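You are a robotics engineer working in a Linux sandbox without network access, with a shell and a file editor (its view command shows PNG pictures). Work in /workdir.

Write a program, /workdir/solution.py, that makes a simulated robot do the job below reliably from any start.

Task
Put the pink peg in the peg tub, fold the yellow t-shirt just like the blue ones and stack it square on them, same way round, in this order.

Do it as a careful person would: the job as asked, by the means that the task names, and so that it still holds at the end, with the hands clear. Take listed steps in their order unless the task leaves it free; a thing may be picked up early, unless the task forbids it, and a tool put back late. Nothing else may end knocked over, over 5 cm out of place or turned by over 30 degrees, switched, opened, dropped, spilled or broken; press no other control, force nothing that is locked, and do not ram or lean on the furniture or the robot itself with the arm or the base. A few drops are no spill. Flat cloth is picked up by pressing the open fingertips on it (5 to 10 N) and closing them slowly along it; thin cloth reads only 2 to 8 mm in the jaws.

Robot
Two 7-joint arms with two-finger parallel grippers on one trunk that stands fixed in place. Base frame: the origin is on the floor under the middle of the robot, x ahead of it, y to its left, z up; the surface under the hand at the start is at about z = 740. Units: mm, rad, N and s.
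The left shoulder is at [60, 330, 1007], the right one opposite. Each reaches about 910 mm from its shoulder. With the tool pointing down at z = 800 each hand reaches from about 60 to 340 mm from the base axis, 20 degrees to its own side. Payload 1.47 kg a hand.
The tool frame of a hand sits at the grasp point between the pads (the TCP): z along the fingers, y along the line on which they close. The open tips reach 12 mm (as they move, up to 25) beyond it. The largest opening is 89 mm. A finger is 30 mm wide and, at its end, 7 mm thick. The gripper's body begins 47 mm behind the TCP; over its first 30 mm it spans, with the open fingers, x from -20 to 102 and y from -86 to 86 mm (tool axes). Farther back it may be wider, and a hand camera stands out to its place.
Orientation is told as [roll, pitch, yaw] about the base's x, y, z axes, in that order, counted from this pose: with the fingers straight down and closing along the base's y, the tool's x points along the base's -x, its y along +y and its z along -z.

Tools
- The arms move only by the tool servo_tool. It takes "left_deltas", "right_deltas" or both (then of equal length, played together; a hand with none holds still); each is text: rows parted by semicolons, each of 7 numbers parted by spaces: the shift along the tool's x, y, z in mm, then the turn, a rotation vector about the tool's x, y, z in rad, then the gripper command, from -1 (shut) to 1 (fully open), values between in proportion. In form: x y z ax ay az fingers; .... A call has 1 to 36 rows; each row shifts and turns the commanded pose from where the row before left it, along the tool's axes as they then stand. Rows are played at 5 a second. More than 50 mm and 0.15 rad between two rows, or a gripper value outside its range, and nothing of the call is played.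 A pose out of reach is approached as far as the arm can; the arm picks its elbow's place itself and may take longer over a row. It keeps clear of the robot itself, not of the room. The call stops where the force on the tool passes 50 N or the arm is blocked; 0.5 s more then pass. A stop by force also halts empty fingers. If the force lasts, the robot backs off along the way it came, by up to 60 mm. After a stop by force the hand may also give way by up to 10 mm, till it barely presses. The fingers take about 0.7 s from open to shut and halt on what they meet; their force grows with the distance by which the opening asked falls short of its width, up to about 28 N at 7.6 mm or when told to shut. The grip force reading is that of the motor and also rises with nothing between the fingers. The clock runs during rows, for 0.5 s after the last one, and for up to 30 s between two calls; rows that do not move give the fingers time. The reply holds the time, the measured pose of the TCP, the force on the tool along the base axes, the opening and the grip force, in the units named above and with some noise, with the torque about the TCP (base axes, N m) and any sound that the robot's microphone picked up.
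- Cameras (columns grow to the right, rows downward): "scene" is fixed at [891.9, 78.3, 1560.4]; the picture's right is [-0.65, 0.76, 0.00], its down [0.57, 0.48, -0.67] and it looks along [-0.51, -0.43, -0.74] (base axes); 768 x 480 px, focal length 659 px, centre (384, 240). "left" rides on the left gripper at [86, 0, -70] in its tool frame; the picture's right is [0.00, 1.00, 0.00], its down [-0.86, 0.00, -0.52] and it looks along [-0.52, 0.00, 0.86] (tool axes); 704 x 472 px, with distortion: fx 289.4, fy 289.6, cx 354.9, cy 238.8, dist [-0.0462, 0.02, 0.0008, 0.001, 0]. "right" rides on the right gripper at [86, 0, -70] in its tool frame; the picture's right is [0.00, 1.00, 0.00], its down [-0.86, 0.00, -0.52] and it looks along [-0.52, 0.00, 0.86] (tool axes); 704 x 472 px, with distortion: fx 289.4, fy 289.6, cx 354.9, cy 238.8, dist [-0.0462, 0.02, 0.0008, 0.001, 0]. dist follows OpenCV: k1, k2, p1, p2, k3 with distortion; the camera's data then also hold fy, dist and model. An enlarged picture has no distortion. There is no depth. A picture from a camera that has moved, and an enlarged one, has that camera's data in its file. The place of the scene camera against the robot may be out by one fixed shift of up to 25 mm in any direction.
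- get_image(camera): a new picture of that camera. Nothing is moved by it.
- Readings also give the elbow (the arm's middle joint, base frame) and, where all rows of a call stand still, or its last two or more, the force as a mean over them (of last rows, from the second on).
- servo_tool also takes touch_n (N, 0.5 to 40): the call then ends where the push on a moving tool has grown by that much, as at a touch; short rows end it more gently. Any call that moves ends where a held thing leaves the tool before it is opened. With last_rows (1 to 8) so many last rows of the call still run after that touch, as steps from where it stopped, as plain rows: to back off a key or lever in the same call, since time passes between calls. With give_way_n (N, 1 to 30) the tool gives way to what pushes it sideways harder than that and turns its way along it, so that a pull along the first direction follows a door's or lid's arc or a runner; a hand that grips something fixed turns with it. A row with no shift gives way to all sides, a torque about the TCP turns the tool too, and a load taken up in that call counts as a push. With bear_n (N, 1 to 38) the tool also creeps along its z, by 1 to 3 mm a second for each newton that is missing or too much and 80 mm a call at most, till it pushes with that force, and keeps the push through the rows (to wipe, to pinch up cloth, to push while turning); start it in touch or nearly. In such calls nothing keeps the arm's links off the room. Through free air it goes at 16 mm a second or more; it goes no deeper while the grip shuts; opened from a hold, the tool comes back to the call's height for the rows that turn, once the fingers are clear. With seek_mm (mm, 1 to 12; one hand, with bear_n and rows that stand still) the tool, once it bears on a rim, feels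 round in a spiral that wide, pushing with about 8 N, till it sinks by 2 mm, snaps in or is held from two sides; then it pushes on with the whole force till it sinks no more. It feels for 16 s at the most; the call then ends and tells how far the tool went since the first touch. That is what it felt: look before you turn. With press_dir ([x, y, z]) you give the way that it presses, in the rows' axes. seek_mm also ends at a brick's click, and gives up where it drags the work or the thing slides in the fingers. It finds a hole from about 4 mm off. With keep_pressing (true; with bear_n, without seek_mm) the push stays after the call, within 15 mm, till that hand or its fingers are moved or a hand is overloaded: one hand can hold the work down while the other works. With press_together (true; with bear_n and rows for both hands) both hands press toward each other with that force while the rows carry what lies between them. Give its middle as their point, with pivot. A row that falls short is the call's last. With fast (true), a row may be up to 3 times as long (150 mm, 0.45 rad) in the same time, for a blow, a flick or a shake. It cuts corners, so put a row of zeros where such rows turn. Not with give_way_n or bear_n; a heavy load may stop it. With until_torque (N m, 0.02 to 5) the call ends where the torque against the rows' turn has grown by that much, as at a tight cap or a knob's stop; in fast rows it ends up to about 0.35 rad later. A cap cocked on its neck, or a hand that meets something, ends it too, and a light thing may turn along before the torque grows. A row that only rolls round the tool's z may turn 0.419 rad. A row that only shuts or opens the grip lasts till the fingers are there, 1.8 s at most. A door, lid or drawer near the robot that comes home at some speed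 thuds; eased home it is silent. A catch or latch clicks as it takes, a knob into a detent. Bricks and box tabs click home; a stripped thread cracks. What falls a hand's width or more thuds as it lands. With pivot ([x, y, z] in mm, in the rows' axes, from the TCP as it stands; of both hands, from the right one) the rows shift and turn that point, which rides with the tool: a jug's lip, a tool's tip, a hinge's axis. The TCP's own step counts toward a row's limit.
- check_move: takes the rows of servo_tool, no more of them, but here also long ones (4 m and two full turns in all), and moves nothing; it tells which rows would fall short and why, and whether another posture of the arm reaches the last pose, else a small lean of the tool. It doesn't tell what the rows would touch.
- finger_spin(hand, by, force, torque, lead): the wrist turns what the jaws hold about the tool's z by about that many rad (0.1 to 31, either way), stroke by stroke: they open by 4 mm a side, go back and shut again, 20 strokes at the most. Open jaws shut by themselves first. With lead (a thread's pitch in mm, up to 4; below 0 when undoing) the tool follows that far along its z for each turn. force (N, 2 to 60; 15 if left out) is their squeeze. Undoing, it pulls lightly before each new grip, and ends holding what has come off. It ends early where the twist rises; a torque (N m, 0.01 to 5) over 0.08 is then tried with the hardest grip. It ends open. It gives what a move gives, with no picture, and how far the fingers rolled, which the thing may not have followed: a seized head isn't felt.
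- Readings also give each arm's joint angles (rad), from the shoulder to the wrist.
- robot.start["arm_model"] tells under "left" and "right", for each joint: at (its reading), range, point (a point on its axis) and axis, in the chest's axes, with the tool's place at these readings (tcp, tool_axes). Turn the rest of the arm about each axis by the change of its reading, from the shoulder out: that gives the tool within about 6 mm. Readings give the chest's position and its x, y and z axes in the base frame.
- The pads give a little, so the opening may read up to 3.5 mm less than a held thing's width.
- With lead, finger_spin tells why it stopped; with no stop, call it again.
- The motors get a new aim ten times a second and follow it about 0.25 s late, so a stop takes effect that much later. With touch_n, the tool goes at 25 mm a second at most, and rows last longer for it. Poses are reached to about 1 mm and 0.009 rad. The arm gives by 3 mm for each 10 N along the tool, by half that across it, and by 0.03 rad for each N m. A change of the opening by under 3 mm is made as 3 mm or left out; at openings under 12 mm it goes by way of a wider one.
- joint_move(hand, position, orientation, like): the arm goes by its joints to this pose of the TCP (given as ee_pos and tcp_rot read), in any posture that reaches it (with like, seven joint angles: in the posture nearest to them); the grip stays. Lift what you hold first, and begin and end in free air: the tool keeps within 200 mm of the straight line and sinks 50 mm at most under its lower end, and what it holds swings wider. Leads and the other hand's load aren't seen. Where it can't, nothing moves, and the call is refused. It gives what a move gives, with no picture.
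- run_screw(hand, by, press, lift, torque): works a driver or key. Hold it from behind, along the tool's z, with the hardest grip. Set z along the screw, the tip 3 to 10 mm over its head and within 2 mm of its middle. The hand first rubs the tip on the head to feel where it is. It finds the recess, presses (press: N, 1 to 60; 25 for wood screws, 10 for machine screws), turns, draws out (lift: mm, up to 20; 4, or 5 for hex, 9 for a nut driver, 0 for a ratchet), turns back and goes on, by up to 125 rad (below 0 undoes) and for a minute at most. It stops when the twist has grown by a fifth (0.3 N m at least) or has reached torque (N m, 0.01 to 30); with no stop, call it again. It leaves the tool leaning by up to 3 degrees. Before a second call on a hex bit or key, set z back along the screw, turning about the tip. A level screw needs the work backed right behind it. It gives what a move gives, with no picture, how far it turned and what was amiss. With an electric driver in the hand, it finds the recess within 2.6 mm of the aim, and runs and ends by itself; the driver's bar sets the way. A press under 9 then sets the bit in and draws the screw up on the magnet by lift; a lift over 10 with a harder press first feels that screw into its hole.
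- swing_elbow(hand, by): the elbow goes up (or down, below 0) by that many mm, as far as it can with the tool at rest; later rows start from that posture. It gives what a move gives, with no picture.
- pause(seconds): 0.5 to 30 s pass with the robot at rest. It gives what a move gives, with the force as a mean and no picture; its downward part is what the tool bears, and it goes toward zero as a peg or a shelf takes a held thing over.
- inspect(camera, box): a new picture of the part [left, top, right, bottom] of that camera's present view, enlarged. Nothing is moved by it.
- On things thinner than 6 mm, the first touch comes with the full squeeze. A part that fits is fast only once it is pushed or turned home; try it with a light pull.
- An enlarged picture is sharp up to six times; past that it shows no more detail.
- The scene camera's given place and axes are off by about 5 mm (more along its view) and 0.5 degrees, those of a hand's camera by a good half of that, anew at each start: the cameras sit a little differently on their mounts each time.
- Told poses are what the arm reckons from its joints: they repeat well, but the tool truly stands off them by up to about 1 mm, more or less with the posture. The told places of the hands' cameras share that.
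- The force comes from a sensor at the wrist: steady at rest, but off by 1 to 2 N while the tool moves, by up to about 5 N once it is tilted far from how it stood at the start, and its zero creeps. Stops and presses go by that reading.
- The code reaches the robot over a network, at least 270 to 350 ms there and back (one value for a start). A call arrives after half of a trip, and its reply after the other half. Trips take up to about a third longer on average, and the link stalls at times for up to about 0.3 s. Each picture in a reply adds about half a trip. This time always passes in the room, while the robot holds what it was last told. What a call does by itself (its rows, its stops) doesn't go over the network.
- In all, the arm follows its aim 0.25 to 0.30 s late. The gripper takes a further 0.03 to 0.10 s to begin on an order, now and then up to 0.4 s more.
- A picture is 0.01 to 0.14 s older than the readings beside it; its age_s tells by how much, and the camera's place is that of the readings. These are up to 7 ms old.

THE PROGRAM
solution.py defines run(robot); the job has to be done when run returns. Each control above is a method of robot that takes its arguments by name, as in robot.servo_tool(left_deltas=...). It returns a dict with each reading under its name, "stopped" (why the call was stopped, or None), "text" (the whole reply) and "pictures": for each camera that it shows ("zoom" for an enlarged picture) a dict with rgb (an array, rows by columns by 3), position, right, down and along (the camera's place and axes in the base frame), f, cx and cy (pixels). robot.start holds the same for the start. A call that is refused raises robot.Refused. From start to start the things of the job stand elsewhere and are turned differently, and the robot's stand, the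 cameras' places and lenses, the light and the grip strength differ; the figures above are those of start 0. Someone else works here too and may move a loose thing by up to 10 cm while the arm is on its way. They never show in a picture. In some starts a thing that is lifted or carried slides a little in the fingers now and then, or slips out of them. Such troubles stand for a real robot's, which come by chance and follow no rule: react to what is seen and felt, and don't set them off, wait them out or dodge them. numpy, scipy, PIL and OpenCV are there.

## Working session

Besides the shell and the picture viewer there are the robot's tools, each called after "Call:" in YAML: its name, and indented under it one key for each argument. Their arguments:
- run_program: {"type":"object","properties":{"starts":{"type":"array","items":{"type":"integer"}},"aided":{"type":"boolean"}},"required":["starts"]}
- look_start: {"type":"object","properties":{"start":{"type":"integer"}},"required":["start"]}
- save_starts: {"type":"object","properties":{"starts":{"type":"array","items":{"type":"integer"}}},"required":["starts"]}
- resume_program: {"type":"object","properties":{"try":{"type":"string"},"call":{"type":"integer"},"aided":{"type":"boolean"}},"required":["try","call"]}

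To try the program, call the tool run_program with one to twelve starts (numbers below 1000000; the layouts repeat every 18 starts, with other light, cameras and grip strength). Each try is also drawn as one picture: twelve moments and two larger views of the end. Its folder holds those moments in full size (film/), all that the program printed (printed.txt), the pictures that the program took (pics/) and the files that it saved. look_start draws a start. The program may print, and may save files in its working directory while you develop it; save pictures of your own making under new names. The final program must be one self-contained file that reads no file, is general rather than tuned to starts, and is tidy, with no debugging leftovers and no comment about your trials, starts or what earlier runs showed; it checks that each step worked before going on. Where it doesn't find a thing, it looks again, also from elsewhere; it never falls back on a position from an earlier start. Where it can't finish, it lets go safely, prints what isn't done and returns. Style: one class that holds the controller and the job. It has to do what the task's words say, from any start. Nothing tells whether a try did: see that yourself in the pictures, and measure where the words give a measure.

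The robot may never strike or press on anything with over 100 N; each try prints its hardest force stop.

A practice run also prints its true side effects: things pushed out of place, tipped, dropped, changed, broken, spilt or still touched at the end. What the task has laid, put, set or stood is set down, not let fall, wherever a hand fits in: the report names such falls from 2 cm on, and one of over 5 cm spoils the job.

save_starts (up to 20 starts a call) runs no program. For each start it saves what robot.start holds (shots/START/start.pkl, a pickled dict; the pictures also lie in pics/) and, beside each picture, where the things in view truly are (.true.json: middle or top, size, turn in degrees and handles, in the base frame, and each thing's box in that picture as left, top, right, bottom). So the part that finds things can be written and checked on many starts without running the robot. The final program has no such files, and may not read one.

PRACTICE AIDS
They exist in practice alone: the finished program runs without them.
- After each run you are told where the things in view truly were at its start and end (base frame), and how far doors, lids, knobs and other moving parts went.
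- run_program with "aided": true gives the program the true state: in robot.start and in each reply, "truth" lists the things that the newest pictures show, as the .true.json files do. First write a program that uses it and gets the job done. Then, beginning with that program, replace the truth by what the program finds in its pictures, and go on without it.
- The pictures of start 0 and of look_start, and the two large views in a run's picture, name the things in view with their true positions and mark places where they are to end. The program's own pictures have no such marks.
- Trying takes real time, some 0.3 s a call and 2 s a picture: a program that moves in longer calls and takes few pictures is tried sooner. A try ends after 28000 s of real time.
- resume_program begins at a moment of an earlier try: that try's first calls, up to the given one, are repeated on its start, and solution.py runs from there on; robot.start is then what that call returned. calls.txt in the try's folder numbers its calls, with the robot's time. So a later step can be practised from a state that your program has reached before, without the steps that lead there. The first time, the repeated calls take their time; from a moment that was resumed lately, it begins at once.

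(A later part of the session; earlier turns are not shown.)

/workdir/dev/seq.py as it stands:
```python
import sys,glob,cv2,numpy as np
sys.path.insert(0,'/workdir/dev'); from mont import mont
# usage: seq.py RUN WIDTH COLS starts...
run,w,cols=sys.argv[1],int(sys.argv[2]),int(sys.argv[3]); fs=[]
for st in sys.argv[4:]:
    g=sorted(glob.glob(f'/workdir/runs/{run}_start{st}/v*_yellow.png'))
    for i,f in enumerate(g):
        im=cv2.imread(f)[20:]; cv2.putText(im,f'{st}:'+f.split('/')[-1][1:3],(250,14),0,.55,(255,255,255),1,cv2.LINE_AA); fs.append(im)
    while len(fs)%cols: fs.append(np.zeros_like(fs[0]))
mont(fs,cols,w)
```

Call:
run_program:
  starts: [0,1,4,5,6,7,8,10,11,13,15,16]
  aided: true

```text
start 0: the program ran to its end; ended at 522 s after 212 calls; force stops 0; side effects: none; picture: runs/013_start0/film.png
truly, at the start (base frame, mm): pink peg middle [682.0, -441.0, 748.0], turned 118.0 degrees; tee peg tub top [665.0, -595.0, 744.0], turned -90.0 degrees; yellow t-shirt middle [528.0, -135.0, 774.0], its own corners (two of the hem, then the upper outer ends) [[465.0, -108.0, 742.0], [516.0, -130.0, 741.0], [518.0, -232.0, 741.0], [505.0, -36.0, 745.0]], the middle of its top edge [610.0, -175.0, 742.0], 21% lying open; folded blue t-shirt middle [484.0, -549.0, 771.0], turned -88.0 degrees; folded blue t-shirt middle [482.0, -545.0, 750.0], turned -91.0 degrees; peg tub middle [665.0, -595.0, 757.0], turned -90.0 degrees
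truly, at the end (base frame, mm): pink peg middle [665.0, -590.0, 752.0], turned 88.0 degrees; tee peg tub top [665.0, -595.0, 744.0], turned -90.0 degrees; yellow t-shirt middle [531.0, -4.0, 746.0], its own corners (two of the hem, then the upper outer ends) [[372.0, -152.0, 770.0], [370.0, 136.0, 774.0], [636.0, 141.0, 744.0], [616.0, -174.0, 741.0]], the middle of its top edge [716.0, -4.0, 742.0], 80% lying open

start 1: the program ran to its end; ended at 529 s after 221 calls; force stops 1, the hardest at 50 N; side effects: none; picture: runs/013_start1/film.png
truly, at the start (base frame, mm): pink peg middle [572.0, -147.0, 748.0], turned -72.0 degrees; tee peg tub top [665.0, -395.0, 744.0], turned -90.0 degrees; yellow t-shirt middle [597.0, 47.0, 774.0], its own corners (two of the hem, then the upper outer ends) [[531.0, 65.0, 742.0], [584.0, 50.0, 741.0], [600.0, -51.0, 741.0], [561.0, 142.0, 745.0]], the middle of its top edge [684.0, 18.0, 742.0], 21% lying open; folded blue t-shirt middle [483.0, -333.0, 771.0], turned -89.0 degrees; folded blue t-shirt middle [481.0, -330.0, 750.0], turned -91.0 degrees
truly, at the end (base frame, mm): pink peg middle [670.0, -406.0, 752.0], turned 90.0 degrees; tee peg tub top [665.0, -395.0, 744.0], turned -90.0 degrees; yellow t-shirt middle [432.0, 95.0, 752.0], its own corners (two of the hem, then the upper outer ends) [[440.0, -189.0, 749.0], [397.0, 20.0, 741.0], [438.0, 313.0, 741.0], [511.0, 102.0, 751.0]], the middle of its top edge [435.0, 253.0, 771.0], 36% lying open; folded blue t-shirt middle [484.0, -306.0, 771.0], turned -89.0 degrees; folded blue t-shirt middle [481.0, -300.0, 750.0], turned -92.0 degrees; peg tub middle [665.0, -395.0, 757.0], turned -90.0 degrees
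retrying: the peg is not in the hand
retrying: the cloth is not in the hand
retrying: the cloth is not in the hand
retrying: the cloth is not in the hand
retrying: the cloth is not in the hand

start 4: the program ran to its end; ended at 556 s after 224 calls; force stops 0; side effects: none; picture: runs/013_start4/film.png
truly, at the start (base frame, mm): pink peg middle [590.0, -218.0, 748.0], turned 98.0 degrees; tee peg tub top [665.0, -495.0, 744.0], turned -90.0 degrees; yellow t-shirt middle [573.0, -65.0, 774.0], its own corners (two of the hem, then the upper outer ends) [[509.0, -39.0, 742.0], [561.0, -61.0, 741.0], [564.0, -163.0, 741.0], [549.0, 33.0, 745.0]], the middle of its top edge [656.0, -105.0, 742.0], 20% lying open; folded blue t-shirt middle [483.0, -433.0, 771.0], turned -89.0 degrees; folded blue t-shirt middle [481.0, -430.0, 750.0], turned -91.0 degrees; peg tub middle [665.0, -495.0, 757.0], turned -90.0 degrees
truly, at the end (base frame, mm): pink peg middle [667.0, -492.0, 752.0], turned -91.0 degrees; tee peg tub top [665.0, -495.0, 744.0], turned -90.0 degrees; yellow t-shirt middle [528.0, -10.0, 747.0], its own corners (two of the hem, then the upper outer ends) [[391.0, -127.0, 760.0], [380.0, 141.0, 766.0], [614.0, 143.0, 741.0], [626.0, -188.0, 741.0]], the middle of its top edge [697.0, -12.0, 742.0], 76% lying open; folded blue t-shirt middle [483.0, -433.0, 771.0], turned -89.0 degrees; folded blue t-shirt middle [481.0, -430.0, 750.0], turned -91.0 degrees
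retrying: a move fell short (None)

start 5: the program ran to its end; ended at 570 s after 215 calls; force stops 0; side effects: none; picture: runs/013_start5/film.png
truly, at the start (base frame, mm): pink peg middle [632.0, 1.0, 748.0], turned -107.0 degrees; tee peg tub top [715.0, -245.0, 744.0], turned -90.0 degrees; yellow t-shirt middle [520.0, 200.0, 774.0], its own corners (two of the hem, then the upper outer ends) [[452.0, 210.0, 742.0], [507.0, 201.0, 741.0], [534.0, 103.0, 741.0], [474.0, 290.0, 745.0]], the middle of its top edge [610.0, 181.0, 742.0], 21% lying open; folded blue t-shirt middle [533.0, -183.0, 771.0], turned -89.0 degrees; folded blue t-shirt middle [531.0, -180.0, 750.0], turned -91.0 degrees
truly, at the end (base frame, mm): pink peg middle [721.0, -243.0, 752.0], turned -89.0 degrees; tee peg tub top [715.0, -245.0, 744.0], turned -90.0 degrees; yellow t-shirt middle [580.0, 74.0, 747.0], its own corners (two of the hem, then the upper outer ends) [[444.0, -59.0, 775.0], [443.0, 225.0, 764.0], [667.0, 238.0, 741.0], [687.0, -98.0, 741.0]], the middle of its top edge [725.0, 75.0, 742.0], 76% lying open; folded blue t-shirt middle [533.0, -183.0, 771.0], turned -89.0 degrees; folded blue t-shirt middle [531.0, -180.0, 750.0], turned -91.0 degrees; peg tub middle [715.0, -245.0, 757.0], turned -90.0 degrees

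start 6: the program ran to its end; ended at 584 s after 219 calls; force stops 0; side effects: none; picture: runs/013_start6/film.png
truly, at the start (base frame, mm): pink peg middle [740.0, 101.0, 748.0], turned 116.0 degrees; tee peg tub top [715.0, -145.0, 744.0], turned -90.0 degrees; yellow t-shirt middle [580.0, 397.0, 774.0], its own corners (two of the hem, then the upper outer ends) [[514.0, 415.0, 742.0], [567.0, 400.0, 741.0], [583.0, 299.0, 741.0], [544.0, 492.0, 745.0]], the middle of its top edge [667.0, 368.0, 742.0], 21% lying open; folded blue t-shirt middle [533.0, -83.0, 771.0], turned -89.0 degrees; folded blue t-shirt middle [531.0, -80.0, 750.0], turned -91.0 degrees
truly, at the end (base frame, mm): pink peg middle [714.0, -153.0, 752.0], turned 120.0 degrees; tee peg tub top [709.0, -145.0, 744.0], turned -89.0 degrees; yellow t-shirt middle [544.0, -77.0, 799.0], its own corners (two of the hem, then the upper outer ends) [[616.0, -57.0, 783.0], [571.0, -138.0, 795.0], [517.0, -67.0, 793.0], [646.0, -6.0, 741.0]], the middle of its top edge [639.0, -63.0, 788.0], 25% lying open
retrying: the cloth is not in the hand

start 7: the program ran to its end; ended at 534 s after 219 calls; force stops 0; side effects: none; picture: runs/013_start7/film.png
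truly, at the start (base frame, mm): pink peg middle [670.0, -84.0, 748.0], turned 117.0 degrees; tee peg tub top [760.0, -252.0, 744.0], turned -54.0 degrees; yellow t-shirt middle [629.0, 201.0, 774.0], its own corners (two of the hem, then the upper outer ends) [[561.0, 212.0, 742.0], [616.0, 202.0, 741.0], [641.0, 104.0, 741.0], [584.0, 291.0, 745.0]], the middle of its top edge [718.0, 180.0, 742.0], 21% lying open; folded blue t-shirt middle [542.0, -285.0, 771.0], turned -87.0 degrees; folded blue t-shirt middle [541.0, -280.0, 750.0], turned -90.0 degrees; peg tub middle [760.0, -252.0, 757.0], turned -54.0 degrees
truly, at the end (base frame, mm): pink peg middle [771.0, -257.0, 752.0], turned 129.0 degrees; tee peg tub top [760.0, -252.0, 744.0], turned -54.0 degrees; yellow t-shirt middle [587.0, 52.0, 746.0], its own corners (two of the hem, then the upper outer ends) [[395.0, -102.0, 753.0], [420.0, 164.0, 753.0], [675.0, 193.0, 741.0], [694.0, -116.0, 747.0]], the middle of its top edge [768.0, 72.0, 742.0], 80% lying open; folded blue t-shirt middle [542.0, -285.0, 771.0], turned -87.0 degrees; folded blue t-shirt middle [541.0, -280.0, 750.0], turned -90.0 degrees; peg tub middle [760.0, -252.0, 757.0], turned -54.0 degrees

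start 8: the program ran to its end; ended at 549 s after 227 calls; force stops 0; side effects: none; picture: runs/013_start8/film.png
truly, at the start (base frame, mm): pink peg middle [695.0, -85.0, 748.0], turned -76.0 degrees; tee peg tub top [765.0, -345.0, 744.0], turned -90.0 degrees; yellow t-shirt middle [658.0, 74.0, 774.0], its own corners (two of the hem, then the upper outer ends) [[591.0, 88.0, 742.0], [645.0, 76.0, 741.0], [666.0, -24.0, 741.0], [617.0, 166.0, 745.0]], the middle of its top edge [746.0, 49.0, 742.0], 21% lying open; folded blue t-shirt middle [583.0, -283.0, 771.0], turned -89.0 degrees; folded blue t-shirt middle [581.0, -280.0, 750.0], turned -91.0 degrees
truly, at the end (base frame, mm): pink peg middle [773.0, -353.0, 752.0], turned 101.0 degrees; tee peg tub top [767.0, -344.0, 744.0], turned -90.0 degrees; yellow t-shirt middle [631.0, -8.0, 747.0], its own corners (two of the hem, then the upper outer ends) [[490.0, -151.0, 769.0], [481.0, 148.0, 769.0], [733.0, 142.0, 741.0], [726.0, -152.0, 748.0]], the middle of its top edge [802.0, 0.0, 742.0], 76% lying open; folded blue t-shirt middle [583.0, -283.0, 771.0], turned -89.0 degrees; folded blue t-shirt middle [581.0, -280.0, 750.0], turned -91.0 degrees; peg tub middle [767.0, -344.0, 757.0], turned -90.0 degrees

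start 10: the program ran to its end; ended at 532 s after 211 calls; force stops 0; side effects: none; picture: runs/013_start10/film.png
truly, at the start (base frame, mm): pink peg middle [759.0, -321.0, 748.0], turned -96.0 degrees; tee peg tub top [665.0, -495.0, 744.0], turned -90.0 degrees; yellow t-shirt middle [502.0, 63.0, 774.0], its own corners (two of the hem, then the upper outer ends) [[434.0, 52.0, 742.0], [489.0, 60.0, 741.0], [545.0, -25.0, 741.0], [430.0, 134.0, 745.0]], the middle of its top edge [593.0, 73.0, 742.0], 21% lying open; folded blue t-shirt middle [561.0, -300.0, 771.0], turned -78.0 degrees; folded blue t-shirt middle [560.0, -291.0, 750.0], turned -81.0 degrees; peg tub middle [665.0, -495.0, 757.0], turned -90.0 degrees
truly, at the end (base frame, mm): pink peg middle [662.0, -495.0, 752.0], turned 91.0 degrees; tee peg tub top [665.0, -495.0, 744.0], turned -90.0 degrees; yellow t-shirt middle [528.0, 26.0, 746.0], its own corners (two of the hem, then the upper outer ends) [[389.0, -117.0, 770.0], [378.0, 176.0, 773.0], [635.0, 174.0, 744.0], [621.0, -154.0, 750.0]], the middle of its top edge [711.0, 26.0, 742.0], 76% lying open; folded blue t-shirt middle [561.0, -300.0, 771.0], turned -78.0 degrees; folded blue t-shirt middle [560.0, -291.0, 750.0], turned -81.0 degrees

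start 11: the program ran to its end; ended at 237 s after 97 calls; force stops 0; side effects: none; picture: runs/013_start11/film.png
truly, at the start (base frame, mm): pink peg middle [748.0, 137.0, 748.0], turned 157.0 degrees; tee peg tub top [665.0, -195.0, 744.0], turned -90.0 degrees; yellow t-shirt middle [462.0, 324.0, 774.0], its own corners (two of the hem, then the upper outer ends) [[394.0, 317.0, 742.0], [449.0, 322.0, 741.0], [499.0, 233.0, 741.0], [395.0, 399.0, 745.0]], the middle of its top edge [554.0, 327.0, 742.0], 21% lying open; folded blue t-shirt middle [483.0, -133.0, 771.0], turned -89.0 degrees; folded blue t-shirt middle [481.0, -130.0, 750.0], turned -91.0 degrees; peg tub middle [665.0, -195.0, 757.0], turned -90.0 degrees
truly, at the end (base frame, mm): pink peg middle [669.0, -201.0, 752.0], turned 114.0 degrees; tee peg tub top [666.0, -193.0, 744.0], turned -90.0 degrees; yellow t-shirt middle [523.0, 132.0, 756.0], its own corners (two of the hem, then the upper outer ends) [[599.0, 114.0, 756.0], [447.0, 155.0, 783.0], [566.0, 94.0, 754.0], [530.0, 157.0, 759.0]], the middle of its top edge [649.0, 104.0, 742.0], 27% lying open; folded blue t-shirt middle [483.0, -133.0, 771.0], turned -89.0 degrees; folded blue t-shirt middle [481.0, -130.0, 750.0], turned -91.0 degrees; peg tub middle [666.0, -193.0, 757.0], turned -90.0 degrees
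retrying: the cloth is not in the hand

start 13: the program ran to its end; ended at 543 s after 215 calls; force stops 0; side effects: none; picture: runs/013_start13/film.png
truly, at the start (base frame, mm): pink peg middle [535.0, -108.0, 748.0], turned 88.0 degrees; tee peg tub top [701.0, -292.0, 744.0], turned 9.0 degrees; yellow t-shirt middle [477.0, 130.0, 774.0], its own corners (two of the hem, then the upper outer ends) [[413.0, 102.0, 742.0], [465.0, 123.0, 741.0], [540.0, 55.0, 741.0], [389.0, 181.0, 745.0]], the middle of its top edge [563.0, 161.0, 742.0], 21% lying open; folded blue t-shirt middle [486.0, -350.0, 771.0], turned -88.0 degrees; folded blue t-shirt middle [485.0, -346.0, 750.0], turned -90.0 degrees
truly, at the end (base frame, mm): pink peg middle [700.0, -296.0, 752.0], turned 9.0 degrees; tee peg tub top [701.0, -292.0, 744.0], turned 9.0 degrees; yellow t-shirt middle [526.0, -4.0, 746.0], its own corners (two of the hem, then the upper outer ends) [[382.0, -145.0, 766.0], [377.0, 137.0, 780.0], [635.0, 136.0, 745.0], [618.0, -172.0, 741.0]], the middle of its top edge [714.0, -15.0, 742.0], 81% lying open; folded blue t-shirt middle [486.0, -350.0, 771.0], turned -88.0 degrees; folded blue t-shirt middle [485.0, -346.0, 750.0], turned -90.0 degrees; peg tub middle [701.0, -292.0, 757.0], turned 9.0 degrees

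start 15: the program ran to its end; ended at 547 s after 194 calls; force stops 0; side effects: none; picture: runs/013_start15/film.png
truly, at the start (base frame, mm): pink peg middle [755.0, 141.0, 748.0], turned 73.0 degrees; tee peg tub top [715.0, -45.0, 744.0], turned -90.0 degrees; yellow t-shirt middle [642.0, 419.0, 774.0], its own corners (two of the hem, then the upper outer ends) [[574.0, 410.0, 742.0], [629.0, 417.0, 741.0], [683.0, 330.0, 741.0], [572.0, 492.0, 745.0]], the middle of its top edge [733.0, 426.0, 742.0], 21% lying open; folded blue t-shirt middle [531.0, 23.0, 771.0], turned -87.0 degrees; folded blue t-shirt middle [530.0, 27.0, 750.0], turned -90.0 degrees; peg tub middle [715.0, -45.0, 757.0], turned -90.0 degrees
truly, at the end (base frame, mm): pink peg middle [716.0, -44.0, 752.0], turned -78.0 degrees; tee peg tub top [715.0, -45.0, 744.0], turned -90.0 degrees; yellow t-shirt middle [463.0, 372.0, 745.0], its own corners (two of the hem, then the upper outer ends) [[398.0, 650.0, 751.0], [609.0, 489.0, 742.0], [544.0, 167.0, 744.0], [595.0, 385.0, 744.0]], the middle of its top edge [430.0, 192.0, 746.0], 58% lying open; folded blue t-shirt middle [531.0, 23.0, 771.0], turned -87.0 degrees; folded blue t-shirt middle [530.0, 27.0, 750.0], turned -90.0 degrees; peg tub middle [715.0, -45.0, 757.0], turned -90.0 degrees

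start 16: the program ran to its end; ended at 573 s after 212 calls; force stops 0; side effects: none; picture: runs/013_start16/film.png
truly, at the start (base frame, mm): pink peg middle [672.0, 144.0, 748.0], turned -125.0 degrees; tee peg tub top [665.0, -95.0, 744.0], turned -90.0 degrees; yellow t-shirt middle [566.0, 385.0, 774.0], its own corners (two of the hem, then the upper outer ends) [[497.0, 389.0, 742.0], [553.0, 385.0, 741.0], [588.0, 289.0, 741.0], [512.0, 470.0, 745.0]], the middle of its top edge [657.0, 374.0, 742.0], 21% lying open; folded blue t-shirt middle [482.0, -34.0, 771.0], turned -87.0 degrees; folded blue t-shirt middle [481.0, -30.0, 750.0], turned -90.0 degrees; peg tub middle [665.0, -95.0, 757.0], turned -90.0 degrees
truly, at the end (base frame, mm): pink peg middle [672.0, -98.0, 752.0], turned 96.0 degrees; tee peg tub top [667.0, -93.0, 744.0], turned -90.0 degrees; yellow t-shirt middle [534.0, 215.0, 747.0], its own corners (two of the hem, then the upper outer ends) [[386.0, 102.0, 778.0], [383.0, 389.0, 755.0], [630.0, 399.0, 741.0], [636.0, 68.0, 741.0]], the middle of its top edge [724.0, 189.0, 743.0], 80% lying open; folded blue t-shirt middle [477.0, -31.0, 771.0], turned -84.0 degrees; folded blue t-shirt middle [481.0, -30.0, 750.0], turned -90.0 degrees; peg tub middle [667.0, -93.0, 757.0], turned -90.0 degrees
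```

```bash
cd /workdir; sed -i "s/    for i,f in enumerate(g):/    if os.environ.get('N'): a,b=map(int,os.environ['N'].split(':')); g=g[a:b or None]\n    for i,f in enumerate(g):/; s/^import sys,glob/import os,sys,glob/" dev/seq.py; N=1:9 python3 dev/seq.py 013 240 8 0 4 5 7 8 10 13 16; cp /tmp/m.png /tmp/m1.png;  N=1:0 python3 dev/seq.py 013 240 8 1 6 11 15;
```

```text
(no output)
```

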